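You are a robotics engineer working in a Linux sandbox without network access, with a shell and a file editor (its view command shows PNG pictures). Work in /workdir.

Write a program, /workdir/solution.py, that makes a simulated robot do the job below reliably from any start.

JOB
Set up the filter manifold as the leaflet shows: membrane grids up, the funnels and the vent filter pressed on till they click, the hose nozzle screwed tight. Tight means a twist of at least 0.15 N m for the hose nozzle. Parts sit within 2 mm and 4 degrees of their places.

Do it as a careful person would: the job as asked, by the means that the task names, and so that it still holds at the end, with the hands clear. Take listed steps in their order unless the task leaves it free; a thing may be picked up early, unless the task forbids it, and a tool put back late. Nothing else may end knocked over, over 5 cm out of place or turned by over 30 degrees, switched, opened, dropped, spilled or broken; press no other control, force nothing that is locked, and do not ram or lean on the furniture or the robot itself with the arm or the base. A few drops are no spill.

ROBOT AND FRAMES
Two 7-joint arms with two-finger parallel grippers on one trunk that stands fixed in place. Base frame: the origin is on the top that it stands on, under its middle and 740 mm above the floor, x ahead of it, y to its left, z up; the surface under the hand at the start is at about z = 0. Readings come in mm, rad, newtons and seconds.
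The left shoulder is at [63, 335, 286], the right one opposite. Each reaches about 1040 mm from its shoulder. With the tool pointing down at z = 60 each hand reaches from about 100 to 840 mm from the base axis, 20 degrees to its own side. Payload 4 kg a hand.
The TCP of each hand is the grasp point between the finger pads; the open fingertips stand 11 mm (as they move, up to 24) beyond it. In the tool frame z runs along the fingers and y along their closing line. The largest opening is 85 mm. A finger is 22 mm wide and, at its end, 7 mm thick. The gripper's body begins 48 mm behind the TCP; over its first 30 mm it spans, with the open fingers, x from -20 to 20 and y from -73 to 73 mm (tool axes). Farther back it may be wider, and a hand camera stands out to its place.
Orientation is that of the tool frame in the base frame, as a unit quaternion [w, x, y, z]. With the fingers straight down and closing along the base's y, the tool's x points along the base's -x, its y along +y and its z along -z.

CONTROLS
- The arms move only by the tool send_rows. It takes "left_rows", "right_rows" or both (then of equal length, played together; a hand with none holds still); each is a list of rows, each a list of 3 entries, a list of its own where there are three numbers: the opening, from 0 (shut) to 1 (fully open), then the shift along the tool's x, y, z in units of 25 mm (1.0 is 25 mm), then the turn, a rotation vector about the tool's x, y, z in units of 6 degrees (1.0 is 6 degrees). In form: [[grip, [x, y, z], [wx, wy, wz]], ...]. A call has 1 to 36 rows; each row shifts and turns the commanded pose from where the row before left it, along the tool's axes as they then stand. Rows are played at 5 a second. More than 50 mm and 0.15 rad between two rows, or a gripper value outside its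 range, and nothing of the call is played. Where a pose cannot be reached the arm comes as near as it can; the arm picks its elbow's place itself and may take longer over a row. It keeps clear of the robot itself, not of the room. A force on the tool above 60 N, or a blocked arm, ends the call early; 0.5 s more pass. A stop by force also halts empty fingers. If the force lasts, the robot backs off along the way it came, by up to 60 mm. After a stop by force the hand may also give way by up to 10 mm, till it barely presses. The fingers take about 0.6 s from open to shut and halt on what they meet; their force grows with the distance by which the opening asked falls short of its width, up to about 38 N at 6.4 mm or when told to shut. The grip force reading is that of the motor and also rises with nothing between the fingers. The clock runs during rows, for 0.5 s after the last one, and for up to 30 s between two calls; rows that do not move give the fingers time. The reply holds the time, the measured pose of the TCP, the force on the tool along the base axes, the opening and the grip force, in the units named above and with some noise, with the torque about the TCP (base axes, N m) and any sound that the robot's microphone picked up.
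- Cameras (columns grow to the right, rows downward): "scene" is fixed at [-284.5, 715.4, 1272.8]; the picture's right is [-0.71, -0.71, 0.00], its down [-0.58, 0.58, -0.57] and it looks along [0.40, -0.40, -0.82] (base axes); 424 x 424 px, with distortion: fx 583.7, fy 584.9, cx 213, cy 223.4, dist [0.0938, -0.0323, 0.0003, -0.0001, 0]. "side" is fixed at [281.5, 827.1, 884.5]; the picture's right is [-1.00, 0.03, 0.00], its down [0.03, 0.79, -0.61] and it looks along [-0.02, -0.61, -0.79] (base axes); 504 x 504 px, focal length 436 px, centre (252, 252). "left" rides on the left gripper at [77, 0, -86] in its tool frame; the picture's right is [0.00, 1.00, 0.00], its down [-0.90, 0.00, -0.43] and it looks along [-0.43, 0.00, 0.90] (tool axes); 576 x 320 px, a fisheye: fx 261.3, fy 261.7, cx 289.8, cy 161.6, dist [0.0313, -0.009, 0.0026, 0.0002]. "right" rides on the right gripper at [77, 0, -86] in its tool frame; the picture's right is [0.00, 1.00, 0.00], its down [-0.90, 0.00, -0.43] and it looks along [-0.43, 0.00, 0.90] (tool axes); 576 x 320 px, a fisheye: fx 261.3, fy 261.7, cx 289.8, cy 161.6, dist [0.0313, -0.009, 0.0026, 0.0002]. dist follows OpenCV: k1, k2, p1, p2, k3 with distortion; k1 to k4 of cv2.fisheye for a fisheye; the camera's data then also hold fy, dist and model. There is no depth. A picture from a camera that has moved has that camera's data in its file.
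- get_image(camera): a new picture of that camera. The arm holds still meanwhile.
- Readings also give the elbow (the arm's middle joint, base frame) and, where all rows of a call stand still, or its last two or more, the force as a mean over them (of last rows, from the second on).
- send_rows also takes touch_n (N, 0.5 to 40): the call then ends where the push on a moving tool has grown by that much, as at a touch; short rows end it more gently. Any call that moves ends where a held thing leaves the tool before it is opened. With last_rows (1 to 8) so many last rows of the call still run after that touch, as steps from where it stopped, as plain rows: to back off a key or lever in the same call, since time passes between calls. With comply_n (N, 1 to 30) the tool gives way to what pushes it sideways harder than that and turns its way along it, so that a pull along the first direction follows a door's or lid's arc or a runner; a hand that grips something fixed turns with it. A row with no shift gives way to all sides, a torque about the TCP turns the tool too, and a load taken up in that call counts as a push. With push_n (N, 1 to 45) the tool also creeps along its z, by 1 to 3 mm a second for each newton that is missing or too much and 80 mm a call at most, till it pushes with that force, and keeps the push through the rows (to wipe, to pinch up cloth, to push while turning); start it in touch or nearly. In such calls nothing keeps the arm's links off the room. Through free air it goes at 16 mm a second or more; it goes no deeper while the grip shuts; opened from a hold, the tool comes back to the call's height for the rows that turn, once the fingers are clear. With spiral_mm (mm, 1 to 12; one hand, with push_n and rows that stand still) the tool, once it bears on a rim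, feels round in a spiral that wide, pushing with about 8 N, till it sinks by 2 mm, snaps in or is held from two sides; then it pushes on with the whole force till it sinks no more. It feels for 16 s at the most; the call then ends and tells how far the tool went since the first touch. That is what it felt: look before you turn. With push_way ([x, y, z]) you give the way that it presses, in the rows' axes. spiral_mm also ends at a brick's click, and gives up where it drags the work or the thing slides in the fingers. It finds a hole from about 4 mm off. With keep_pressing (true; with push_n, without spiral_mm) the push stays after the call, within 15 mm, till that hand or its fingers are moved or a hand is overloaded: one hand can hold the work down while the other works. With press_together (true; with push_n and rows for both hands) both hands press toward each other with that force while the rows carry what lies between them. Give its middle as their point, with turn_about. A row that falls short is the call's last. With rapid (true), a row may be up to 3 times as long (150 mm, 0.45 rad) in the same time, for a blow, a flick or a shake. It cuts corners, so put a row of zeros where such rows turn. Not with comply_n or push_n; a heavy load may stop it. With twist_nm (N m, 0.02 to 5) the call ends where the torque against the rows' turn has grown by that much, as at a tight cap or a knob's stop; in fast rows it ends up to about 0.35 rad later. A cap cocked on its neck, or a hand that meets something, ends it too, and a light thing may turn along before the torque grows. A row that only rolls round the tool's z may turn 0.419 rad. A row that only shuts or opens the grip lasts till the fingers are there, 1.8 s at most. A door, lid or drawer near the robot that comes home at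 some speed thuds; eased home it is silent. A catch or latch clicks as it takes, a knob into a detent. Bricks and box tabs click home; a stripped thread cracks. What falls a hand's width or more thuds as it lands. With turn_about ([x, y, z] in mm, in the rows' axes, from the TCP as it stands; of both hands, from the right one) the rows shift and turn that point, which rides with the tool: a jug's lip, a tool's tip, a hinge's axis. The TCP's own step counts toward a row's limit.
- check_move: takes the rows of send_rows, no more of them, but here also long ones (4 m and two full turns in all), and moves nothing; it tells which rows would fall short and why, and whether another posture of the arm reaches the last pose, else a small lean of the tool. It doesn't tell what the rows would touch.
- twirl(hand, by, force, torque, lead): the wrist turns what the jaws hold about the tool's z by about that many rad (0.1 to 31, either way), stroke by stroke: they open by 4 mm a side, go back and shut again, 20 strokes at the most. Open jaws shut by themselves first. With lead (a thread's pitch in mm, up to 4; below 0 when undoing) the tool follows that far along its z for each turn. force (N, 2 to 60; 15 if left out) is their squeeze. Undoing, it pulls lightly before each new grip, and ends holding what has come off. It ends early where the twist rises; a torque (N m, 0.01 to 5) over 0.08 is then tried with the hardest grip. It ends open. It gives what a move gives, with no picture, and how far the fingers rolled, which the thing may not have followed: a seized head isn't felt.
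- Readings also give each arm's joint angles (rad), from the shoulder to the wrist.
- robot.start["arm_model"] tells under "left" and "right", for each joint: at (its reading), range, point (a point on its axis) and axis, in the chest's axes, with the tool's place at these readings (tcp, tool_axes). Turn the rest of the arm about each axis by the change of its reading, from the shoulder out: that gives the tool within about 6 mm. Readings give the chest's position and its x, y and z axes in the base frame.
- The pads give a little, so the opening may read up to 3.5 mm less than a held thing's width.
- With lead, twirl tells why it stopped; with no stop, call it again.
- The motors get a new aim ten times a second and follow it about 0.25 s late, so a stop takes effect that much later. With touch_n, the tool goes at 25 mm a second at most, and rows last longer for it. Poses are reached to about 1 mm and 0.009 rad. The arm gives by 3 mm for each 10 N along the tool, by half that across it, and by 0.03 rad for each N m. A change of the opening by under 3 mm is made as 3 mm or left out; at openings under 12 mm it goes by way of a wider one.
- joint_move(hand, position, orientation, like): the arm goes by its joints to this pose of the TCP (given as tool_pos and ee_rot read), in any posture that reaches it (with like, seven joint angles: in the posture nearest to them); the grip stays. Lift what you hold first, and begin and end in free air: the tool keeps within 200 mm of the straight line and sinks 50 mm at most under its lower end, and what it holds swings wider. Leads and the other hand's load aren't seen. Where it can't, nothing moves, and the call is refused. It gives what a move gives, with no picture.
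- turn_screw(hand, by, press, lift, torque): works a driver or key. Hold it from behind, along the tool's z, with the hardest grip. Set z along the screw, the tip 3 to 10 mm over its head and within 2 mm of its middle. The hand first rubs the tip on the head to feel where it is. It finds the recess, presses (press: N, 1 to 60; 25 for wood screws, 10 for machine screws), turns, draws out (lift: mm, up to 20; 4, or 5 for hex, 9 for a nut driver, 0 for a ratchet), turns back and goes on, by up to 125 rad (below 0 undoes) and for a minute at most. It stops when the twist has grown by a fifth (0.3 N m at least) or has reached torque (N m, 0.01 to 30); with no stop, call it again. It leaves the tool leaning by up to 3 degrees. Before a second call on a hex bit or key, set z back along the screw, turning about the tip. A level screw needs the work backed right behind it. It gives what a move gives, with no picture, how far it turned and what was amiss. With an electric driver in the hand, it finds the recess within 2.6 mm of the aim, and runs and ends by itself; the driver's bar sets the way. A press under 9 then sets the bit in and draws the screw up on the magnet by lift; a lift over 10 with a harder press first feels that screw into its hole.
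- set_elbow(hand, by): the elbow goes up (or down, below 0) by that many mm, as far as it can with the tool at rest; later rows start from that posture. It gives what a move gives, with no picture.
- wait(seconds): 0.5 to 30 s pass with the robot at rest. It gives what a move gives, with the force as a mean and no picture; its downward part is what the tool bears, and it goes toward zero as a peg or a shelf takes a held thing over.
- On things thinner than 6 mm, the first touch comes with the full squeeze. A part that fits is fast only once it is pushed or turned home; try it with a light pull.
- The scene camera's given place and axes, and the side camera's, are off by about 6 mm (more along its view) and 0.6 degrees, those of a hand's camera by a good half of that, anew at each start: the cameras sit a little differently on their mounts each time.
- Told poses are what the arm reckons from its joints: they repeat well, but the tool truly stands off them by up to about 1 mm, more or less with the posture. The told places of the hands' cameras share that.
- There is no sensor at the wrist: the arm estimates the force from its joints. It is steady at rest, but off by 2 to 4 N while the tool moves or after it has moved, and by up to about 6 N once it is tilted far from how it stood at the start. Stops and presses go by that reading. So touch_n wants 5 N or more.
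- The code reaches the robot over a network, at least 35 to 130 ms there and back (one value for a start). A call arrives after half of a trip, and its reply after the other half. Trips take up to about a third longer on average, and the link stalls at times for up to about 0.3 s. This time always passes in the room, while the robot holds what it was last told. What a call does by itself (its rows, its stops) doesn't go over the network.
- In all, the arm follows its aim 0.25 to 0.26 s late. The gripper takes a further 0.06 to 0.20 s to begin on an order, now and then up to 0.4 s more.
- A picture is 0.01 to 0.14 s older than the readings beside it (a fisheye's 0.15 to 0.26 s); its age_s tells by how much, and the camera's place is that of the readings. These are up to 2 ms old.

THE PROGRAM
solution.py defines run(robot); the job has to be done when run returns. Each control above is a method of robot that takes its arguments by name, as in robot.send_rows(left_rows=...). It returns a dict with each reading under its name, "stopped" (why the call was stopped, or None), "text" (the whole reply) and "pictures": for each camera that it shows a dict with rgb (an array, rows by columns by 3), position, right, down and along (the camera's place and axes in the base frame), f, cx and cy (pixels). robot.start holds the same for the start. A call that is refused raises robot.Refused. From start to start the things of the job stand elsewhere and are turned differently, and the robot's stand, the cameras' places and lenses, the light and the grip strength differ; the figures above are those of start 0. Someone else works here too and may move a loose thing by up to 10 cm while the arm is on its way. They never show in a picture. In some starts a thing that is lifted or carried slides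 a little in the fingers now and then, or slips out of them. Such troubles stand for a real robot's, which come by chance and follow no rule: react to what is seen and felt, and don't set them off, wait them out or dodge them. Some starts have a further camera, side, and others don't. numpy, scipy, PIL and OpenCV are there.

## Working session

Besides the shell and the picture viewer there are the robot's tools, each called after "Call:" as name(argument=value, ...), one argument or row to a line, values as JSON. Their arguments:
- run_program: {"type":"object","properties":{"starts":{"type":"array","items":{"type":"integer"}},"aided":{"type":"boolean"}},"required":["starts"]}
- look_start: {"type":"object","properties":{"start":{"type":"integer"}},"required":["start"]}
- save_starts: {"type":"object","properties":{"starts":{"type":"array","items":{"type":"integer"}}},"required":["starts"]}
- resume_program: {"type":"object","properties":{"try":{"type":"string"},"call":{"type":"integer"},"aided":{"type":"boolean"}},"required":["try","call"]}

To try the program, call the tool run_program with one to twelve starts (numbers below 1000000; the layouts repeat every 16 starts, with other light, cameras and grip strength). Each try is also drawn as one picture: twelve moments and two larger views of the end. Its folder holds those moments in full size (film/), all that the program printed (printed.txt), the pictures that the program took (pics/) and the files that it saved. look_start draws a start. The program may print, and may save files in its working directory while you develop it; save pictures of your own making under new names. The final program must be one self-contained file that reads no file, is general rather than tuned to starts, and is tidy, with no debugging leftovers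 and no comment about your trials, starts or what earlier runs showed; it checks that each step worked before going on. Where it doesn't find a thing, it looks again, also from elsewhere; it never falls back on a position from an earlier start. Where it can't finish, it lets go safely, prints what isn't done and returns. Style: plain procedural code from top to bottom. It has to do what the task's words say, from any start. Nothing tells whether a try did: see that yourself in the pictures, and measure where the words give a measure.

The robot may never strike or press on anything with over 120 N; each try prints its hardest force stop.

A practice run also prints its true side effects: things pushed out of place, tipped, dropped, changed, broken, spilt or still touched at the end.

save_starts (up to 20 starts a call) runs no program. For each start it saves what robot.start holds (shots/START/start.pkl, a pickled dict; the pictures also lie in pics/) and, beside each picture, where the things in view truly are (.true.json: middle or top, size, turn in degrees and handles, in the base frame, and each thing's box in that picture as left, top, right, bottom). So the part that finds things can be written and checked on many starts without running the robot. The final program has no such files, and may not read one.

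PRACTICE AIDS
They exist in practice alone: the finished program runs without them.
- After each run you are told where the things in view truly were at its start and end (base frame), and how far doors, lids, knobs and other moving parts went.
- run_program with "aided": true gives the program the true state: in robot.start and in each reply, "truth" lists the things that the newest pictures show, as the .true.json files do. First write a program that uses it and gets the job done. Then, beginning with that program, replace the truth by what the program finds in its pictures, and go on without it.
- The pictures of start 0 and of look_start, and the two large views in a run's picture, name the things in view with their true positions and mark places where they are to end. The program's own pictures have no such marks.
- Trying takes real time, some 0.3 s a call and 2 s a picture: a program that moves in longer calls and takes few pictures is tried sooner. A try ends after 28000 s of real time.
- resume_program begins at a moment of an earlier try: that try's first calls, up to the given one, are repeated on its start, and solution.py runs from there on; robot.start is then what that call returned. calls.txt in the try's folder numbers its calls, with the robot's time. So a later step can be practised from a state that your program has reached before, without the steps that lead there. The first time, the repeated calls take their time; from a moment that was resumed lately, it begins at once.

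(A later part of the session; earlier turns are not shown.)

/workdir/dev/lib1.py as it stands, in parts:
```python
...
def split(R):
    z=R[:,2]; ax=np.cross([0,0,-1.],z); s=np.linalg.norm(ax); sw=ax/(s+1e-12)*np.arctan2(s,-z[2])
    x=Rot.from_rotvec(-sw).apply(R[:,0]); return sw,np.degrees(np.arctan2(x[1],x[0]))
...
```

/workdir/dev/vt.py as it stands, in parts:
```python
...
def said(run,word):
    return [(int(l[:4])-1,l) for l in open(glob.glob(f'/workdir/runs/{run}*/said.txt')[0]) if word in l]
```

```bash
cd /workdir/runs && cut -c1-200 016_start43/said.txt | sed -n '16,200p'
```

```text
  58 hose nozzle -165 direct left 0.00 [358.0 -90.0 26.4 0.00 -0.00 0.00] 0.12 t 113.1
  61   sight hose nozzle [357.2 -92.0 0.00] [-0.83 -2.0 0.00] 0.79 err [-1.8 -1.0 0.00] tilt 0 0
  69   shut 27.8 43.3 [0.70 0.10 0.60]
  70   carry 125
  73   hold [1.1 -0.33 0.07] [-0.26 -0.20 0.00] 0.84 0.82 27.8 err [-1.0 -0.20 -0.50] tilt 0 0
  73   support stud [0.09 0.38 -0.00] 0.91
  76   lowered [0.20 0.20 0.33 -0.05 0.08 0.01] [-2.1 0.10 2.1] True False
 234   screwed 001010000000000010000000123
 237   seat [-0.20 -0.54 -0.17] 0.66 0.97 err [-0.40 -0.40 -0.20] tilt 1 0
 237 vent filter 165 direct left -24.0 [129.9 458.8 45.8 60.0 -24.0 0.00] 3.0 t 415.0
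 240   sight vent filter [125.1 450.7 5.0] [-0.94 -1.3 0.04] 0.83 err [0.10 -2.3 -0.50] tilt 0 0
 244   shut 35.1 42.7 [0.40 0.20 1.5]
 245   carry 125
 248   hold [-0.09 -0.90 1.2] [0.46 -0.81 -0.20] 0.61 0.66 35.1 err [1.2 2.4 -1.5] tilt 1 1
 248   support socket [0.64 1.8 0.00] 0.91
 256   lowered [0.63 0.67 10.7 0.08 -0.04 0.26] [1.1 2.3 -0.50] True False
 257   spiral [0.73 1.2 -2.0 0.22 -0.42 0.57] [2.1 0.60 0.60] True
 257   pressed 0 0.60 True
 260   seat [-0.14 -1.2 0.91] 0.63 0.97 err [0.20 -0.30 0.40] tilt 1 0
 260 bung -100 direct right -8.0 [126.4 227.4 42.0 -15.0 -8.0 -0.00] 2.0 t 457.1
 265   sight bung [124.0 227.7 -0.00] [0.02 -0.28 -0.00] 0.84 err [0.00 -0.30 -0.00] tilt 0 0
 270   shut 25.9 40.2 [0.90 -0.50 0.60]
 271   carry 125
 274   hold [-0.19 0.14 0.06] [0.33 0.06 -0.04] 0.83 0.80 25.9 err [0.30 0.20 1.6] tilt 0 1
 274   support cup [-0.19 0.59 0.00] 0.85
 281   lowered [0.70 -0.36 1.4 0.25 -0.06 -0.02] [-0.60 0.30 2.4] True False
 284   seat [0.49 0.32 0.54] 0.29 0.96 err [0.10 0.30 0.50] tilt 0 0
 284 bung 0 direct right -16.0 [176.4 287.4 42.9 -30.0 -16.0 0.00] 2.7 t 501.5
 287   sight bung [172.1 290.7 -0.04] [0.09 0.68 -0.04] 0.81 err [-0.90 0.70 -0.00] tilt 0 0
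 295   shut 25.2 42.8 [-0.40 -0.80 -1.1]
 296   carry 125
 300   hold [-0.10 0.28 0.63] [2.2 -0.37 -0.58] 0.81 0.81 25.2 err [-1.1 0.50 0.20] tilt 2 1
 300   support cup [0.11 0.99 0.02] 0.91
 305   lowered [-0.31 -0.03 0.69 -0.03 -0.04 0.03] [0.10 -0.40 2.4] True False
 308   seat [-1.1 0.08 -0.74] 1.6 0.98 err [-1.3 0.50 -0.70] tilt 2 0
 308 bung 100 direct right 24.0 [197.9 363.3 43.2 120.0 24.0 0.00] 2.8 t 539.7
 312   sight bung [193.3 370.2 0.01] [-0.68 0.19 0.01] 0.84 err [0.30 0.20 0.00] tilt 0 0
 315   shut 25.9 42.8 [-0.10 -1.2 -0.10]
 316   carry 125
 319   hold [-2.1 -1.4 1.5] [2.4 -0.21 1.1] 0.83 0.85 25.9 err [-1.1 0.50 -0.50] tilt 3 0
 319   support cup [0.22 1.0 0.00] 0.52
 325   lowered [0.25 0.61 -0.42 -0.23 -0.21 0.23] [-1.0 1.6 1.00] True False
 328   seat [-0.11 0.21 -0.54] 0.63 0.92 err [-1.2 0.70 -0.50] tilt 1 0
 328 filter base -100 direct left 0.00 [328.0 384.0 53.9 60.0 -0.00 0.00] 0.26 t 574.5
 336   sight filter base [327.3 383.8 5.0] [-0.74 -0.21 -0.01] 0.77 err [0.30 -1.2 -0.00] tilt 0 0
 341   shut 48.1 42.5 [-0.90 -1.1 0.10]
 342   carry 150
 346   hold [0.02 -0.47 1.6] [0.60 -0.52 0.01] 0.75 0.80 48.1 err [-0.20 -0.00 -1.9] tilt 1 0
 346   support bung [-0.66 -1.3 0.00] 0.96
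 354   lowered [0.96 0.30 23.6 0.18 0.21 0.26] [-0.20 -0.80 2.3] True False
 355   spiral [-0.04 3.2 -1.1 2.4 1.1 2.2] [2.8 -12.6 5.4] False
 359   seat [0.33 0.71 0.56] 3.9 0.97 err [-0.20 -1.0 -0.50] tilt 4 5
 365   examine filter base [225.4 -103.0 127.0] [223.3 -102.5 88.7] [0.02 0.06 1.00] 0.85 err [-1.2 -1.1 -0.40] tilt 3 5
 365 filter base -100 direct left 0.00 [224.3 -99.7 137.4 -138.9 3.0 1.7] 0.00 t 660.9
 368   sight filter base [223.6 -102.1 88.7] [0.27 0.35 0.04] 0.89 err [-1.0 -0.80 -0.30] tilt 3 5
 371   shut 48.1 42.4 [1.0 -1.2 3.3]
 372   carry 100
 375   hold [-1.7 -1.1 1.2] [2.4 0.54 0.06] 0.79 0.83 48.1 err [-0.60 -0.00 -1.5] tilt 3 3
 375   support bung [0.40 0.55 0.01] 0.99
 380   lowered [-0.19 0.21 24.1 0.01 -0.30 -0.06] [0.50 -1.5 0.80] True False
 381   spiral [0.31 0.21 -1.0 0.32 -0.20 -0.72] [0.10 -1.1 -0.40] False
 384   seat [0.04 -0.15 -0.86] 0.31 0.99 err [-0.30 -0.60 -0.90] tilt 0 0
 384 filter base 0 direct left 0.00 [310.0 254.0 53.9 -90.0 -0.00 0.00] 0.78 t 699.0
 387   sight filter base [309.7 254.9 5.0] [-0.29 0.85 -0.01] 0.81 err [-0.30 -1.1 -0.00] tilt 0 0
 390   shut 47.7 42.4 [-2.6 -0.90 4.3]
 391   carry 150
 394   hold [-0.49 0.35 0.05] [-0.50 0.21 0.00] 0.83 0.82 47.7 err [-0.40 -0.50 0.20] tilt 1 2
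 394   support bung [0.92 -0.92 -0.01] 0.95
 397   lowered [-0.19 -0.76 0.35 0.17 -0.20 0.02] [0.40 -2.6 2.6] True False
 400   seat [0.08 -0.45 -0.25] 1.2 0.92 err [-0.20 -0.90 -0.30] tilt 1 0
 400 filter base 100 direct left -4.0 [318.7 318.0 54.6 0.00 -4.0 0.00] 0.71 t 730.8
 403   sight filter base [318.6 319.0 4.9] [0.62 1.0 -0.10] 0.78 err [-0.40 -1.0 -0.10] tilt 0 0
 411   shut 47.7 43.0 [0.60 -0.60 3.0]
 412   carry 150
 415   hold [-1.3 -0.76 2.3] [0.76 0.73 -0.05] 0.75 0.78 47.7 err [-0.20 0.20 -1.0] tilt 1 2
 415   support bung [0.42 -1.5 0.00] 0.98
 423   lowered [0.76 0.29 25.8 0.18 0.23 -0.01] [-1.3 -0.10 1.5] True False
 424   spiral [0.86 0.99 -0.80 0.17 -0.28 0.02] [-1.1 -1.1 2.6] False
 427   seat [-0.10 -0.30 -0.05] 0.68 0.97 err [-0.80 -1.0 -0.10] tilt 1 0
 427 membrane -100 direct right 0.00 [356.0 -416.0 45.6 60.0 -0.00 0.00] 0.00 t 772.6
 434   sight membrane [357.3 -414.8 22.1] [1.3 1.2 0.06] 0.96 err [0.30 0.20 0.10] tilt 0 0
 434   grid 25.1
 440   shut 39.6 43.2 [-1.5 0.20 -0.40]
 441   carry 125
 444   hold [-0.72 -0.18 -0.04] [-0.03 0.13 0.00] 0.89 0.87 39.6 err [-1.2 0.70 -0.60] tilt 0 2
 444   support filter base [0.01 1.3 -0.01] 0.90
 451   lowered [-0.16 -0.06 -0.20 -0.23 -0.04 0.17] [-1.1 0.20 0.80] True False
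 454   seat [-0.84 -0.35 1.1] 1.4 0.72 err [-0.90 0.40 1.1] tilt 1 0
 454   grid 23.2
 454 membrane 0 direct right 0.00 [356.0 -350.0 45.6 75.0 -0.00 0.00] 0.00 t 821.4
 457   sight membrane [356.3 -350.0 22.0] [0.26 0.04 0.04] 0.97 err [0.30 0.00 0.00] tilt 0 0
 457   grid 24.7
 462   shut 39.6 42.5 [-0.60 -1.6 -0.70]
 463   carry 125
 466   hold [-1.3 -0.24 -0.07] [0.13 0.04 0.00] 0.87 0.83 39.6 err [-0.50 -0.30 -0.80] tilt 0 1
 466   support filter base [-0.23 1.3 0.01] 0.91
 472   lowered [0.06 -0.05 -0.79 -0.00 -0.22 -0.24] [0.30 -1.5 -0.20] True False
 475   seat [-0.19 0.17 2.2] 3.8 0.78 err [-1.0 0.60 2.2] tilt 4 0
 475   grid 23.8
 481   examine membrane [229.0 -1.6 134.0] [228.6 -1.7 133.6] [0.09 0.14 0.99] 0.89 err [-1.1 0.70 2.6] tilt 9 0
 481   grid 18.8
 481 membrane 0 direct left 0.00 [230.8 1.5 156.9 -123.9 9.4 -0.00] 0.00 t 862.6
 486   sight membrane [229.1 -2.3 133.6] [0.50 -0.60 -0.04] 0.84 err [-0.60 0.10 2.5] tilt 9 0
 486   grid 55.2
 491   shut 39.2 42.5 [-0.30 -1.1 2.1]
 492   carry 100
 495   hold [-1.8 1.3 6.3] [23.0 0.06 4.8] 0.48 0.88 39.2 err [-2.2 -0.90 -2.7] tilt 24 10
 495   carry 100
 498   hold [1.2 -1.2 1.0] [-4.9 0.18 -1.9] 0.74 0.84 39.2 err [-0.50 -1.0 -3.5] tilt 5 14
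 498   support filter base [0.13 -2.1 0.01] 0.99
 506   lowered [-0.37 -0.44 -2.8 -0.34 -0.22 -0.01] [1.0 1.6 3.0] True False
 509   seat [-0.06 1.1 -2.5] 1.0 1.00 err [0.10 -0.60 -2.5] tilt 1 0
 509   grid 46.1
 515   examine membrane [229.1 -3.7 134.0] [228.9 -2.9 134.5] [0.05 -0.05 1.00] 0.89 err [0.00 -1.0 3.5] tilt 4 0
 515   grid 43.3
 515 membrane 0 direct left 0.00 [230.1 -4.0 158.0 -41.0 -4.1 0.00] 0.00 t 926.6
 518   sight membrane [229.0 -3.7 134.5] [0.16 -0.89 -0.01] 0.90 err [0.20 -1.9 3.5] tilt 4 0
 518   grid 47.3
 525   shut 0.00 32.8 [-0.10 -1.4 9.1]
 525   NOT PICKED None None [0.41 0.84 -3.0 0.04 -0.20 -0.00] [56 22 -7 109 2 53 -23]
 533   examine membrane [229.2 -3.9 137.5] [228.2 -2.7 133.8] [0.00 -0.11 0.99] 0.90 err [-0.80 -1.1 2.7] tilt 6 0
 533   grid 35.4
 533 membrane 0 direct left 0.00 [228.2 -5.3 157.2 -89.9 -6.3 0.00] 0.00 t 958.7
 536   sight membrane [227.5 -3.1 133.7] [-0.72 -0.33 -0.02] 0.86 err [-1.5 -1.4 2.7] tilt 6 0
 536   grid 41.6
 541   shut 39.6 43.2 [0.40 -2.8 2.3]
 542   carry 100
 544   SLIP [204.9 -3.3 202.3]
 556   likely 11 [114.0 -28.0 3.0] 0.92 [126.0 -30.0 25.0] 0.76 [446.0 6.0 3.0] 0.29 err [-21.1 98.7 71.3] tilt 0 0
 562   examine membrane [114.0 -28.0 3.0] [116.0 -27.3 1.2] [-0.03 -0.16 0.99] 0.90 err [-1.0 1.2 1.2] tilt 9 180
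 562   grid 3.4
 562 membrane 0 direct right 0.00 [354.0 -286.0 45.6 0.00 -0.00 0.00] 0.00 t 1013.2
 565   sight membrane [355.3 -285.5 22.0] [1.3 0.53 0.04] 0.96 err [0.30 -0.50 0.00] tilt 0 0
 565   grid 24.5
 573   shut 40.0 42.8 [1.4 -0.30 -0.20]
 574   carry 150
 577   hold [-0.78 0.15 -0.06] [0.12 -0.13 0.00] 0.82 0.79 40.0 err [-1.2 0.30 -0.20] tilt 0 2
 577   support filter base [-0.65 2.4 -0.01] 0.91
 584   lowered [-0.25 0.18 0.00 -0.00 -0.01 0.09] [0.60 -0.40 0.50] True False
 587   seat [-0.51 0.13 2.2] 0.15 0.77 err [-1.0 -0.10 2.2] tilt 0 0
 587   grid 30.5
 594   examine membrane [228.5 -1.3 134.0] [227.8 -1.5 133.3] [0.16 0.11 0.98] 0.88 err [-0.70 -0.20 2.3] tilt 11 0
 594   grid 26.8
 594 membrane 0 direct left 0.00 [231.6 1.1 156.5 -114.3 9.7 -5.7] 0.00 t 1063.0
 601   sight membrane [228.6 -2.5 133.3] [0.77 -0.98 -0.01] 0.83 err [0.10 -1.2 2.3] tilt 11 0
 601   grid 52.8
 609   shut 0.00 34.5 [0.00 -0.10 1.9]
 609   NOT PICKED None stopped in row 2 (left hand): the force on the tool passed its limit at 60 N (the readings are from after the stop); the commanded pose is now the measured one [-1.6 0.77 -5.8 0
 617   examine membrane [229.1 -2.2 136.3] [228.6 -2.5 133.5] [0.11 -0.08 0.99] 0.90 err [-1.0 -0.80 2.5] tilt 8 0
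 617   grid 51.1
 617 membrane 0 direct left 0.00 [231.3 -4.4 156.9 -5.4 -6.8 4.0] 0.00 t 1113.3
 620   sight membrane [229.0 -2.3 133.5] [0.40 0.18 -0.02] 0.86 err [-0.70 -0.60 2.4] tilt 8 0
 620   grid 57.2
 623   shut 0.00 34.5 [-0.30 -3.0 9.8]
 623   NOT PICKED None None [-0.94 2.5 -4.5 -0.06 -0.37 0.37] [41 27 -27 105 9 57 -66]
 631   examine membrane [229.3 -2.6 136.4] [229.0 -2.8 134.9] [0.11 -0.07 0.99] 0.89 err [-0.60 -0.00 3.9] tilt 8 0
 631   grid 51.4
 631 membrane 0 direct left 0.00 [231.7 -4.6 158.3 -123.5 -0.00 -7.8] 0.00 t 1141.1
 634   sight membrane [227.8 -3.8 134.9] [-1.2 -1.00 0.05] 0.91 err [-1.8 -1.0 3.9] tilt 8 0
 634   grid 46.1
 637   shut 0.00 30.3 [0.40 -1.1 7.0]
 637   NOT PICKED None None [-0.28 0.82 -2.4 -0.05 -0.18 -0.16] [27 33 -48 105 22 60 39]
 645   examine membrane [228.2 -4.0 137.9] [231.2 -4.2 134.7] [0.13 -0.18 0.98] 0.90 err [-1.4 -0.70 2.6] tilt 13 4
 645   grid 40.9
 645 membrane 0 direct left 0.00 [234.2 -8.3 157.8 -54.1 -12.5 0.00] 0.00 t 1168.5
 648   sight membrane [231.5 -4.9 134.7] [0.25 -0.70 0.01] 0.89 err [-1.1 -1.4 2.6] tilt 13 4
 648   grid 26.8
 656   SLIP [232.1 -14.0 164.1]
 656   shut 0.00 0.10 [-0.60 -1.8 1.6]
 656   NOT PICKED None stopped in row 2 (left hand): the held thing left the tool; the commanded pose is now the measured one [2.4 5.0 -6.3 0.14 -0.96 0.63] [40 32 -33 99 14 65 -23]
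 664   examine membrane [231.9 -5.4 137.6] [227.7 -2.4 131.5] [0.11 -0.06 0.99] 0.88 err [-1.0 -0.60 0.50] tilt 7 0
 664   grid 45.8
 664 membrane 0 direct left 0.00 [230.2 -3.9 154.9 -90.8 -3.6 -6.2] 0.00 t 1201.0
 667   sight membrane [228.3 -2.1 131.5] [0.63 0.27 0.01] 0.88 err [-0.30 -0.30 0.50] tilt 7 0
 667   grid 46.3
 673   shut 0.00 35.0 [3.0 0.60 14.7]
 673   NOT PICKED None None [-1.7 1.4 -6.1 -0.28 -0.41 -0.56] [33 29 -38 106 16 57 12]
 681   examine membrane [228.7 -2.3 134.5] [228.5 -2.1 133.0] [0.11 -0.11 0.99] 0.89 err [-1.1 -0.40 2.0] tilt 9 0
 681   grid 66.6
```

```bash
cd /workdir/dev && cat > digest.py <<'EOF'
import sys,glob,re
for f in sorted(sum([glob.glob(f'/workdir/runs/{a}*/said.txt') for a in sys.argv[1:]],[])):
    print('==',f.split('/')[-2]); head=None; first=None
    for l in open(f):
        l=l.rstrip(); w=l.split(); 
        if len(w)<2: continue
        n=[float(x) for x in re.findall(r'-?\d+\.?\d*',l[4:])]
        if first is None: first=w[0]
        if l[5]!=' ': 
            head=l
            if 'None' in l or ' pass ' in l: print(l[:150]); head=None
            continue
        k=w[1]; show=True
        if k=='noted': show=w[0]!=first
        elif k=='sight': show=max(map(abs,n[3:5]))>4.5 or n[6]<.5
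        elif k=='hold': show=max(map(abs,n[0:3]))>3.2 or abs(n[3])>4.5 or n[6]<.4 or (len(n)>11 and max(map(abs,n[9:12]))>2.6)
        elif k=='support': show=max(map(abs,n[0:2]))>3 or n[3]<.5
        elif k=='lowered': show=abs(n[2])>1.9
        elif k=='seat': show=abs(n[2])>1.2 or n[3]>2.5 or n[4]<.6 or max(map(abs,n[0:2]))>3.5
        elif k=='grid': show=4.5<n[0]<11
        elif k=='pressed': show='False' in l
        elif k in('shut','press','carry','screwed'): show=False
        if show:
            if head: print(head[:110]); head=None
            print(l[:150])
EOF
python3 digest.py 016_start42 016_start45
```

```text
== 016_start42
 295 bung 100 direct right 24.0 [197.9 325.3 43.2 120.0 24.0 0.00] 2.5 t 553.6
 313   swing refused [228.0 277.3 379.6 120.0 24.1 0.22]
 351 filter base 0 direct left 0.00 [352.0 390.0 53.9 90.0 -0.00 0.00] 0.00 t 670.8
 365   lowered [-0.01 -0.47 25.8 -0.18 -0.07 0.11] [-0.90 1.5 0.50] True False
 366   spiral [-0.21 1.3 -0.87 -0.07 -0.94 0.09] [1.1 1.5 1.6] False
 369 filter base 100 direct left 0.00 [324.0 450.0 53.9 0.00 -0.00 0.00] 0.00 t 714.2
 390   lowered [0.58 -0.60 25.8 0.03 0.02 0.16] [0.60 0.80 2.8] True False
 391   spiral [-0.72 2.4 -0.81 1.0 0.27 0.17] [-4.5 -6.7 6.5] False
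 395 membrane -100 direct right 0.00 [372.0 -356.0 45.6 75.0 -0.00 0.00] 0.00 t 776.6
 416   seat [-0.51 -0.18 2.1] 0.52 0.66 err [-0.80 0.00 2.1] tilt 1 0
 422   examine membrane [221.6 -94.8 134.0] [221.2 -95.4 132.9] [0.09 0.14 0.99] 0.89 err [-0.50 -0.00 1.8] tilt 10 0
 422 membrane -100 direct left 0.00 [223.4 -92.2 156.2 -124.0 9.5 -0.00] 0.00 t 830.0
 437   hold [-5.6 0.47 8.0] [25.9 -0.01 6.1] 0.63 0.77 40.0 err [-3.4 -0.60 -4.2] tilt 27 10
 440   hold [1.1 0.13 0.09] [-0.04 0.00 -0.02] 0.82 0.82 40.0 err [-0.40 -0.50 -4.6] tilt 0 17
 447   lowered [0.08 -0.19 -2.2 -0.25 -0.15 0.16] [1.4 -0.10 0.70] True False
 450   seat [0.03 0.46 -2.2] 0.39 1.00 err [-0.80 -1.4 -2.2] tilt 0 0
 456   examine membrane [221.2 -96.9 134.0] [220.2 -95.9 133.3] [0.09 -0.10 0.99] 0.92 err [-1.5 -1.2 2.3] tilt 8 0
 456 membrane -100 direct right 0.00 [388.0 -418.0 45.6 0.00 -0.00 0.00] 0.00 t 897.1
 472   lowered [0.28 0.40 3.6 -0.11 -0.01 -0.21] [-0.50 -0.80 1.7] True False
 480   lowered [0.92 -0.02 3.3 -0.11 0.17 -0.16] [-0.40 -0.10 3.3] True False
 492   lowered [0.59 0.70 3.5 -0.11 -0.35 0.27] [-1.1 0.30 3.1] True False
 495   PUT DOWN [372.0 -356.0 22.0] True 0.00
 510   examine membrane [372.0 -356.0 42.0] [371.8 -355.5 22.2] [0.04 -0.06 1.00] 0.97 err [-0.10 0.30 0.20] tilt 4 0
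 516   examine filter base [220.8 -96.8 127.0] [224.5 -91.0 88.8] [-0.08 -0.11 0.99] 0.72 err [0.70 1.4 0.60] tilt 8 0
 516 filter base -100 direct left 0.00 [220.7 -96.5 137.3 -124.4 -7.9 -0.00] 0.00 t 1010.5
 529   hold [6.9 0.79 -2.9] [-6.8 -0.34 0.36] 0.52 0.59 47.9 err [-2.1 -1.4 3.6] tilt 7 8
 532   hold [-0.03 0.01 -0.02] [-0.23 -0.24 0.03] 0.62 0.58 47.9 err [-3.2 -1.0 3.5] tilt 1 1
 535   lowered [-0.91 -0.15 28.6 -0.19 0.18 0.05] [0.00 0.20 1.3] True False
 536   spiral [-1.2 -0.15 2.9 -0.08 -0.20 -0.44] [-0.70 0.90 0.70] False
 539   seat [-0.16 -3.0 0.25] 5.5 0.67 err [-0.90 -2.3 0.10] tilt 5 0
 545   examine filter base [220.6 -95.5 127.0] [222.1 -95.6 88.3] [-0.03 -0.00 1.00] 0.71 err [-0.50 -1.7 0.30] tilt 2 0
 545 membrane -100 direct right 0.00 [356.0 -292.0 45.6 75.0 -0.00 0.00] 0.00 t 1078.4
 565   lowered [0.38 0.38 3.6 0.23 0.07 0.11] [-0.10 -0.30 1.9] True False
 573   lowered [0.06 0.65 3.4 0.23 0.03 -0.04] [-0.40 0.40 1.6] True False
 585   lowered [0.66 0.17 3.4 0.34 -0.00 -0.00] [-0.20 1.4 1.4] True False
 588   PUT DOWN [388.0 -418.0 22.0] True 0.00
 600   examine membrane [388.0 -418.0 42.0] [387.7 -418.0 22.5] [-0.01 0.01 1.00] 0.97 err [-0.30 1.0 0.50] tilt 1 0
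 606   examine filter base [220.6 -95.5 127.0] [223.6 -91.0 88.9] [-0.05 -0.08 1.00] 0.73 err [0.40 1.2 0.80] tilt 5 0
 606 filter base -100 direct left 0.00 [221.0 -94.8 137.6 -124.0 -5.5 -0.00] 0.00 t 1198.4
 623   hold [6.0 -0.26 -4.9] [-3.9 0.39 0.15] 0.59 0.62 47.6 err [-2.4 -2.7 5.4] tilt 4 5
 631   lowered [-0.20 -1.3 31.1 -0.07 -0.04 -0.06] [-0.10 -0.50 -0.40] True False
 632   spiral [-1.7 -2.2 5.5 0.48 -1.0 -0.01] [1.3 1.7 2.0] False
 635   seat [0.29 -3.1 0.99] 5.5 0.64 err [-0.90 -1.8 0.90] tilt 5 0
 641   examine filter base [221.0 -95.9 127.0] [223.4 -98.4 91.3] [-0.06 0.06 1.00] 0.75 err [-0.10 -2.0 3.2] tilt 5 0
 641 filter base -100 direct left 0.00 [220.3 -95.4 140.0 -148.1 -1.3 4.9] 0.00 t 1270.8
 662   lowered [-0.08 0.00 29.8 0.04 -0.36 0.27] [-1.5 -0.50 2.6] True False
 663   spiral [4.7 0.20 18.9 -0.34 0.64 0.61] [-0.30 -1.3 3.2] False
 675   lowered [0.46 0.06 29.3 0.18 0.30 -0.00] [0.30 -0.60 1.6] True False
 676   spiral [5.2 2.1 20.6 -0.08 0.09 0.71] [1.5 -0.50 2.0] False
 680   hold [7.9 -0.40 -1.6] [-10.0 -0.22 0.68] 0.49 0.59 47.9 err [-0.10 -4.2 2.8] tilt 10 10
 683   hold [0.19 0.18 -0.05] [-0.45 -0.16 0.07] 0.63 0.59 47.9 err [-2.0 -3.7 2.9] tilt 0 4
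 691   lowered [0.39 -0.56 30.3 -0.19 0.09 -0.08] [0.40 0.60 1.9] True False
 692   spiral [-4.8 -2.6 8.7 -0.12 -0.64 0.36] [-0.40 0.90 2.0] False
 695   PUT DOWN [380.0 332.0 5.0] True 0.00
 700   lowered [0.22 0.40 23.0 -0.07 0.19 0.03] [0.10 0.90 0.70] True False
 708   examine filter base [380.0 332.0 25.0] [393.8 349.7 11.9] [-0.79 -0.38 0.49] 0.51 err [-85.3 -25.0 -2.9] tilt 61 172
 714   examine bung [221.5 -94.9 100.5] [219.2 -96.2 86.5] [0.01 0.01 1.00] 0.70 err [-1.7 -1.0 0.50] tilt 1 0
 714 filter base -100 pass left 285.0 0.00 [360.9 333.9 53.8 25.5 -14.2 0.00] 4.9 t 1419.8
 717   sight filter base [392.1 361.2 11.9] [-1.7 11.5 -0.01] 0.26 err [-87.1 -13.2 -2.9] tilt 61 172
 726   likely 39 [462.0 364.0 7.0] 0.84 [454.0 362.0 44.0] 0.58 [220.0 454.0 24.0] 0.46 [360.0 334.0 24.0] 0.42 err [-99.8 -19.0 27.9] tilt 0 172
 732   examine filter base [462.0 364.0 7.0] [456.1 363.4 49.7] [0.15 0.08 -0.99] 0.83 err [-1.5 -0.90 1.0] tilt 170 172
 732 filter base -100 pass left 165.0 0.00 [463.2 367.0 25.7 27.0 -5.5 0.00] 0.36 t 1481.0
 753   taken 47.9 [-5.7 -4.6 -0.80] 47.9
 790 membrane 0 direct right 0.00 [387.5 -417.9 46.1 -83.4 0.36 0.36] 0.00 t 1598.8
 812   seat [-0.47 -0.09 1.6] 3.3 0.80 err [-0.50 0.00 1.6] tilt 3 0
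 818   examine membrane [215.8 6.1 134.0] [215.2 5.4 132.8] [0.09 0.15 0.98] 0.90 err [-0.60 -0.20 1.8] tilt 10 0
 818 membrane 0 direct left 0.00 [217.3 8.9 156.1 -120.4 10.0 -0.00] 0.00 t 1645.1
 832   hold [-5.5 0.83 6.9] [28.5 -0.00 7.7] 0.61 0.80 39.2 err [-2.2 -0.60 -3.1] tilt 30 10
 835   hold [1.1 0.15 0.52] [11.8 -0.02 9.1] 0.40 0.82 39.2 err [-0.60 -1.5 -4.8] tilt 15 20
 838   hold [-0.33 -0.98 1.5] [-14.4 -0.02 -10.5] 0.70 0.77 39.2 err [-1.6 -2.7 -5.0] tilt 18 35
 842   hold [-0.79 1.0 -1.2] [-0.00 0.00 -0.00] 0.63 0.74 39.2 err [-0.30 0.00 -6.1] tilt 0 17
 850   lowered [-0.13 -0.43 -3.4 -0.24 -0.10 0.05] [0.00 0.70 5.5] False False
 854   seat [-0.28 0.28 -2.8] 0.27 0.99 err [-0.30 -0.60 -2.8] tilt 0 0
 862   examine membrane [216.0 5.2 134.0] [215.2 5.2 131.1] [0.03 -0.08 1.00] 0.91 err [-0.70 -1.0 0.10] tilt 5 0
 862 membrane 0 direct left 0.00 [216.0 3.3 154.6 -67.1 -5.0 0.00] 0.00 t 1730.9
 877   hold [-1.5 0.73 3.3] [-3.7 0.23 0.14] 0.71 0.87 40.0 err [-2.3 -0.80 -1.3] tilt 4 5
 884   lowered [-0.28 0.11 -2.7 -0.21 0.12 0.10] [0.60 1.3 2.5] True False
 887 membrane 100 pass left 180.0 0.00 [225.8 -98.4 152.3 -1.5 -5.6 5.6] 0.40 t 1769.2
 890 membrane 100 direct right 0.00 [221.8 -98.2 156.7 -16.5 -6.9 4.0] 0.00 t 1774.4
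 903   NOT PICKED None None [-0.05 4.4 -8.4 -0.11 -0.62 0.83] [20 11 -30 127 -2 43 -65]
 911   examine membrane [220.5 -94.7 136.3] [220.2 -94.7 133.6] [0.04 0.13 0.99] 0.87 err [-1.7 -0.40 2.6] tilt 8 0
 925   likely 5 [480.0 -66.0 3.0] 0.33 [476.0 -30.0 3.0] 0.31 err [-1.5 -0.70 5.3] tilt 0 0
 932   examine membrane [480.0 -66.0 3.0] [469.7 -85.6 30.0] [-0.99 -0.12 0.02] 0.48 err [244.7 8.0 -103.9] tilt 89 0
 938   examine membrane [476.0 -30.0 3.0] [494.5 -49.7 31.2] [-0.26 0.96 0.07] 0.55 err [271.7 47.2 -102.6] tilt 86 0
 944   examine membrane [219.9 -96.2 137.0] [219.9 -95.2 133.5] [0.09 -0.10 0.99] 0.91 err [-1.9 -1.6 2.5] tilt 8 0
 961   likely 60 [378.0 320.0 25.0] 0.45 [480.0 -66.0 25.0] 0.36 [376.0 334.0 3.0] 0.36 [476.0 -28.0 3.0] 0.31 err [-1.5 -0.70 5.3] tilt 0 0
 968   examine membrane [378.0 320.0 25.0] [390.9 317.2 44.3] [0.42 -0.89 0.15] 0.47 err [-97.8 -75.5 41.7] tilt 82 180
 974   examine membrane [480.0 -66.0 25.0] [462.0 -84.0 7.0] [0.00 0.00 1.0] 0.00 err [240.0 10.0 -124.0] tilt 0 0
 980   examine membrane [376.0 334.0 3.0] [366.6 317.6 27.0] [-0.89 -0.42 0.19] 0.39 err [-126.1 -73.6 24.6] tilt 79 180
 986   examine membrane [222.5 -161.1 110.0] [239.2 -143.4 96.9] [-0.95 -0.08 0.29] 0.17 err [14.3 -49.7 -36.3] tilt 73 0
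 992   examine membrane [215.9 3.8 137.0] [215.5 6.3 133.7] [0.03 -0.00 1.00] 0.87 err [-1.4 1.3 2.7] tilt 2 0
1029   likely 108 [488.0 390.0 3.0] 0.94 [326.0 462.0 25.0] 0.43 [378.0 320.0 25.0] 0.41 [222.0 458.0 3.0] 0.36 err [-1.5 -0.70 5.3] tilt 0 0
1035   examine membrane [488.0 390.0 3.0] [489.3 389.3 -0.94] [-0.00 0.01 1.00] 0.92 err [-0.70 -0.70 -0.90] tilt 0 180
1035 membrane 100 pass left 180.0 0.00 [489.2 389.4 24.6 -0.00 -0.00 -0.00] 2.0 t 2068.4
1054   taken 4.8 [4.8 -13.7 8.2] 40.0
1060   PUT DOWN [325.0 0.00 0.00] False 0.00
1067   lowered [0.51 -0.74 5.3 0.11 0.00 -0.00] [-1.1 1.4 0.40] True False
1075   examine membrane [325.0 0.00 20.0] [325.7 -1.0 -0.15] [-0.01 0.03 1.00] 0.91 err [-0.30 -0.90 -0.20] tilt 2 180
1081   examine filter base [212.3 102.9 127.0] [210.9 105.8 87.7] [0.03 -0.02 1.00] 0.82 err [-1.4 -0.80 -0.30] tilt 2 0
1081 membrane 100 pass left 180.0 0.00 [325.6 -0.83 24.6 -0.00 -0.00 -0.00] 2.0 t 2170.9
1091   hold [-2.9 0.74 3.9] [-0.37 -0.27 -0.00] 0.70 0.74 40.0 err [-2.3 -4.7 0.10] tilt 90 90
1099   taken 0.00 [-7.9 -7.8 0.10] 40.0
1105   PUT DOWN [325.0 0.00 0.00] False 0.00
1118   examine membrane [325.0 0.00 20.0] [324.0 -0.62 -0.09] [-0.02 0.02 1.00] 0.91
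1124   examine filter base [212.3 102.9 127.0] [212.7 105.0 87.5] [-0.01 0.00 1.00] 0.84
1124 membrane 100 pass left 180.0 0.00 [323.9 -0.51 24.6 -0.00 -0.00 -0.00] 2.0 t 2281.7
1148   taken 40.0 [-5.1 -3.5 0.50] 40.0
1163   likely 22 [314.0 -50.0 3.0] 0.95 [480.0 -66.0 25.0] 0.34 [474.0 -28.0 25.0] 0.32 [454.0 152.0 3.0] 0.27 err [154.0 -26.8 270.0] tilt 0 0
1170   examine membrane [314.0 -50.0 3.0] [315.1 -51.3 1.0] [-0.02 0.00 1.00] 0.95 err [-0.90 -1.3 1.0] tilt 1 0
1189 funnel -100 direct right 0.00 [348.0 -166.0 62.0 0.00 -0.00 0.00] 0.00 t 2421.4
1205   support filter base [-3.6 -0.02 0.00] 0.79
1211   lowered [0.27 -0.22 6.0 -0.34 0.27 0.06] [0.10 -0.50 1.0] True False
1212   spiral [4.6 -0.92 0.47 -0.11 -0.65 -0.06] [-0.40 1.1 0.70] False
1223   seat [4.0 -0.70 0.47] 0.36 0.72 err [-0.90 0.40 0.50] tilt 0 0
1223 funnel 0 direct left 8.0 [203.7 -259.0 63.4 -75.0 8.0 0.00] 1.1 t 2484.6
1236   swing refused [198.9 -237.7 379.9 -74.7 8.3 0.02]
1259 funnel 100 direct right -32.0 [184.2 -359.1 64.8 -15.0 -32.0 0.00] 3.6 t 2547.7
1275   hold [2.9 -0.30 -3.5] [-4.3 0.24 3.0] 0.58 0.59 54.9 err [-1.3 0.80 1.7] tilt 5 1
1279   lowered [-0.55 -0.07 9.1 -0.16 0.21 -0.18] [1.9 -0.10 0.40] True False
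1280   spiral [-4.2 -2.2 1.5 -1.1 -0.35 -0.69] [1.5 -1.3 1.6] False
== 016_start45
 278 vent filter 165 direct left -8.0 [100.5 668.0 44.7 0.00 -8.0 0.00] 1.2 t 486.1
 308   likely 1 [264.0 480.0 14.0] 0.20 err [-87.2 65.3 27.0] tilt 0 0
 314   examine bung [264.0 480.0 14.5] [258.6 468.3 -0.46] [0.01 0.03 1.00] 0.89 err [0.80 -0.30 -0.50] tilt 2 0
 356 bung 100 direct left -32.0 [129.3 447.3 43.0 45.0 -32.0 0.00] 3.5 t 630.8
 362   NOT PICKED None None [-0.38 -0.77 -0.61 0.09 -0.06 0.38] [-20 45 45 136 -29 46 46]
 371   examine bung [124.0 439.3 14.4] [105.6 421.6 0.21] [0.04 0.01 1.00] 0.00 err [-80.8 -102.3 0.20] tilt 2 180
 380   likely 2 [188.0 524.0 15.0] 0.80 err [-63.0 -84.7 14.4] tilt 0 180
 386   examine bung [188.0 524.0 15.5] [187.8 522.8 29.4] [0.01 -0.01 -1.00] 0.79 err [1.0 -1.3 -0.60] tilt 179 180
 386 bung 100 pass left 165.0 16.0 [187.8 528.6 29.5 90.0 -15.0 0.00] 4.7 t 686.0
 409   taken 32.3 [-4.3 -1.8 2.5] 28.4
 416   hold [-1.6 -1.1 3.4] [1.5 0.30 0.44] 0.67 0.86 27.9 err [0.10 -0.20 -0.20] tilt 2 2
 419   lowered [0.52 0.23 12.4 0.13 -0.21 -0.04] [-0.60 -1.2 -1.2] True False
 420   spiral [0.02 -2.1 -1.3 4.2 0.29 -0.20] [1.5 -4.4 12.2] False
 424   seat [0.87 1.7 4.0] 1.3 0.90 err [0.20 3.1 4.0] tilt 1 0
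 430   examine bung [266.5 311.7 100.5] [267.3 310.8 87.1] [-0.01 0.00 1.00] 0.72 err [0.20 0.90 1.1] tilt 0 0
 430 filter base -100 direct left 0.00 [368.0 524.0 53.9 90.0 -0.00 0.00] 0.00 t 790.9
 449   lowered [-0.11 -0.74 25.1 -0.20 0.04 0.06] [-0.20 -0.70 -0.90] True False
 450   spiral [-1.5 -1.2 0.14 0.85 1.0 -0.21] [0.40 -0.40 0.40] False
 453 filter base 0 direct left 0.00 [348.0 586.0 53.9 90.0 -0.00 0.00] 0.33 t 847.3
 476   lowered [-0.34 0.35 24.7 0.22 -0.27 -0.04] [-0.50 1.5 0.90] True False
 477   spiral [-0.64 0.55 -1.4 0.31 -1.2 -0.65] [-0.80 -0.90 2.6] False
 501 membrane -100 direct right 0.00 [378.0 -122.0 45.6 60.0 -0.00 0.00] 0.00 t 929.4
 531   seat [-1.2 -0.07 0.32] 3.3 0.77 err [-0.40 1.1 0.30] tilt 3 0
 538   examine membrane [250.6 111.1 134.0] [250.0 110.5 132.3] [0.07 0.12 0.99] 0.89 err [0.20 0.90 1.3] tilt 8 0
 538 membrane -100 direct left 0.00 [251.6 113.4 155.7 -103.7 7.5 -2.0] 0.00 t 988.8
 551   hold [-1.3 0.35 4.6] [10.6 0.21 1.0] 0.60 0.80 39.2 err [-0.50 -0.20 -2.1] tilt 11 8
 557   lowered [0.62 -0.41 -3.4 -0.11 0.00 -0.14] [0.00 2.1 5.2] False False
 561   seat [-0.44 0.02 2.6] 2.1 0.88 err [0.40 -0.10 2.6] tilt 2 0
 567   examine membrane [251.7 109.8 134.0] [251.1 110.7 132.4] [0.09 -0.16 0.98] 0.89 err [0.40 0.20 1.4] tilt 10 0
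 567 membrane -100 direct left 0.00 [253.3 107.0 155.6 -58.8 -10.5 0.00] 0.00 t 1042.3
 575   SLIP [251.8 102.9 162.9]
 575   NOT PICKED None stopped in row 2 (left hand): the held thing left the tool; the commanded pose is now the measured one [1.2 4.0 -7.3 0.16 -0.68
 583   examine membrane [251.1 110.1 135.4] [252.7 112.4 132.8] [0.13 -0.10 0.99] 0.90 err [0.10 0.10 1.8] tilt 9 0
 583 membrane -100 direct left 0.00 [255.7 110.1 156.1 -22.1 -9.0 2.4] 0.00 t 1071.5
 594   hold [1.1 0.36 2.4] [-10.7 -0.48 0.99] 0.59 0.87 39.2 err [0.70 0.00 1.0] tilt 11 9
 624 membrane 100 direct left 0.00 [366.0 -186.0 45.6 0.00 -0.00 0.00] 1.6 t 1134.1
 643   seat [-0.09 -1.1 0.02] 2.6 0.83 err [0.60 -1.0 0.00] tilt 3 0
 671 funnel 0 direct left 0.00 [110.0 -6.0 62.0 0.00 -0.00 0.00] 0.36 t 1208.8
 691   lowered [1.0 0.22 5.2 0.07 0.29 -0.03] [-1.3 0.70 0.70] True False
 692   spiral [2.6 1.5 0.45 0.53 -0.38 0.74] [-6.0 0.50 10.5] False
 701 funnel 100 direct left 8.0 [295.7 -271.0 63.4 -75.0 8.0 0.00] 1.7 t 1268.2
 713   SLIP [293.9 -262.2 190.5]
 725   likely 39 [348.0 -310.0 28.0] 0.47 [360.0 -178.0 28.0] 0.33 [378.0 -78.0 28.0] 0.31 [372.0 -114.0 28.0] 0.31 err [-55.1 47.8 196.5] tilt 0 89
 731   examine funnel [348.0 -310.0 27.8] [322.8 -289.1 28.4] [0.80 -0.60 0.01] 0.56 err [1.0 0.50 0.60] tilt 90 89
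 731 funnel 100 pass right 90.0 0.00 [342.0 -303.4 41.1 -36.8 0.38 0.00] 0.15 t 1343.3
 742   hold [-6.5 -0.83 0.35] [-0.07 0.01 -3.0] 0.33 0.50 53.7 err [2.5 -7.3 -2.6] tilt 59 59
 748   taken 54.3 [-0.10 3.2 -0.30] 53.7
 751   swing refused [330.0 100.0 380.0 -46.8 0.00 0.00]
 755   hold [2.8 -0.30 -10.7] [0.40 0.39 0.01] 0.41 0.55 54.3 err [1.4 -2.4 4.9] tilt 1 0
 758   lowered [0.10 -0.31 9.3 -0.05 0.68 0.03] [-0.30 -0.30 2.3] True False
 759   spiral [3.9 -2.3 4.4 1.8 -0.76 -0.77] [-2.4 -1.1 6.3] False
```

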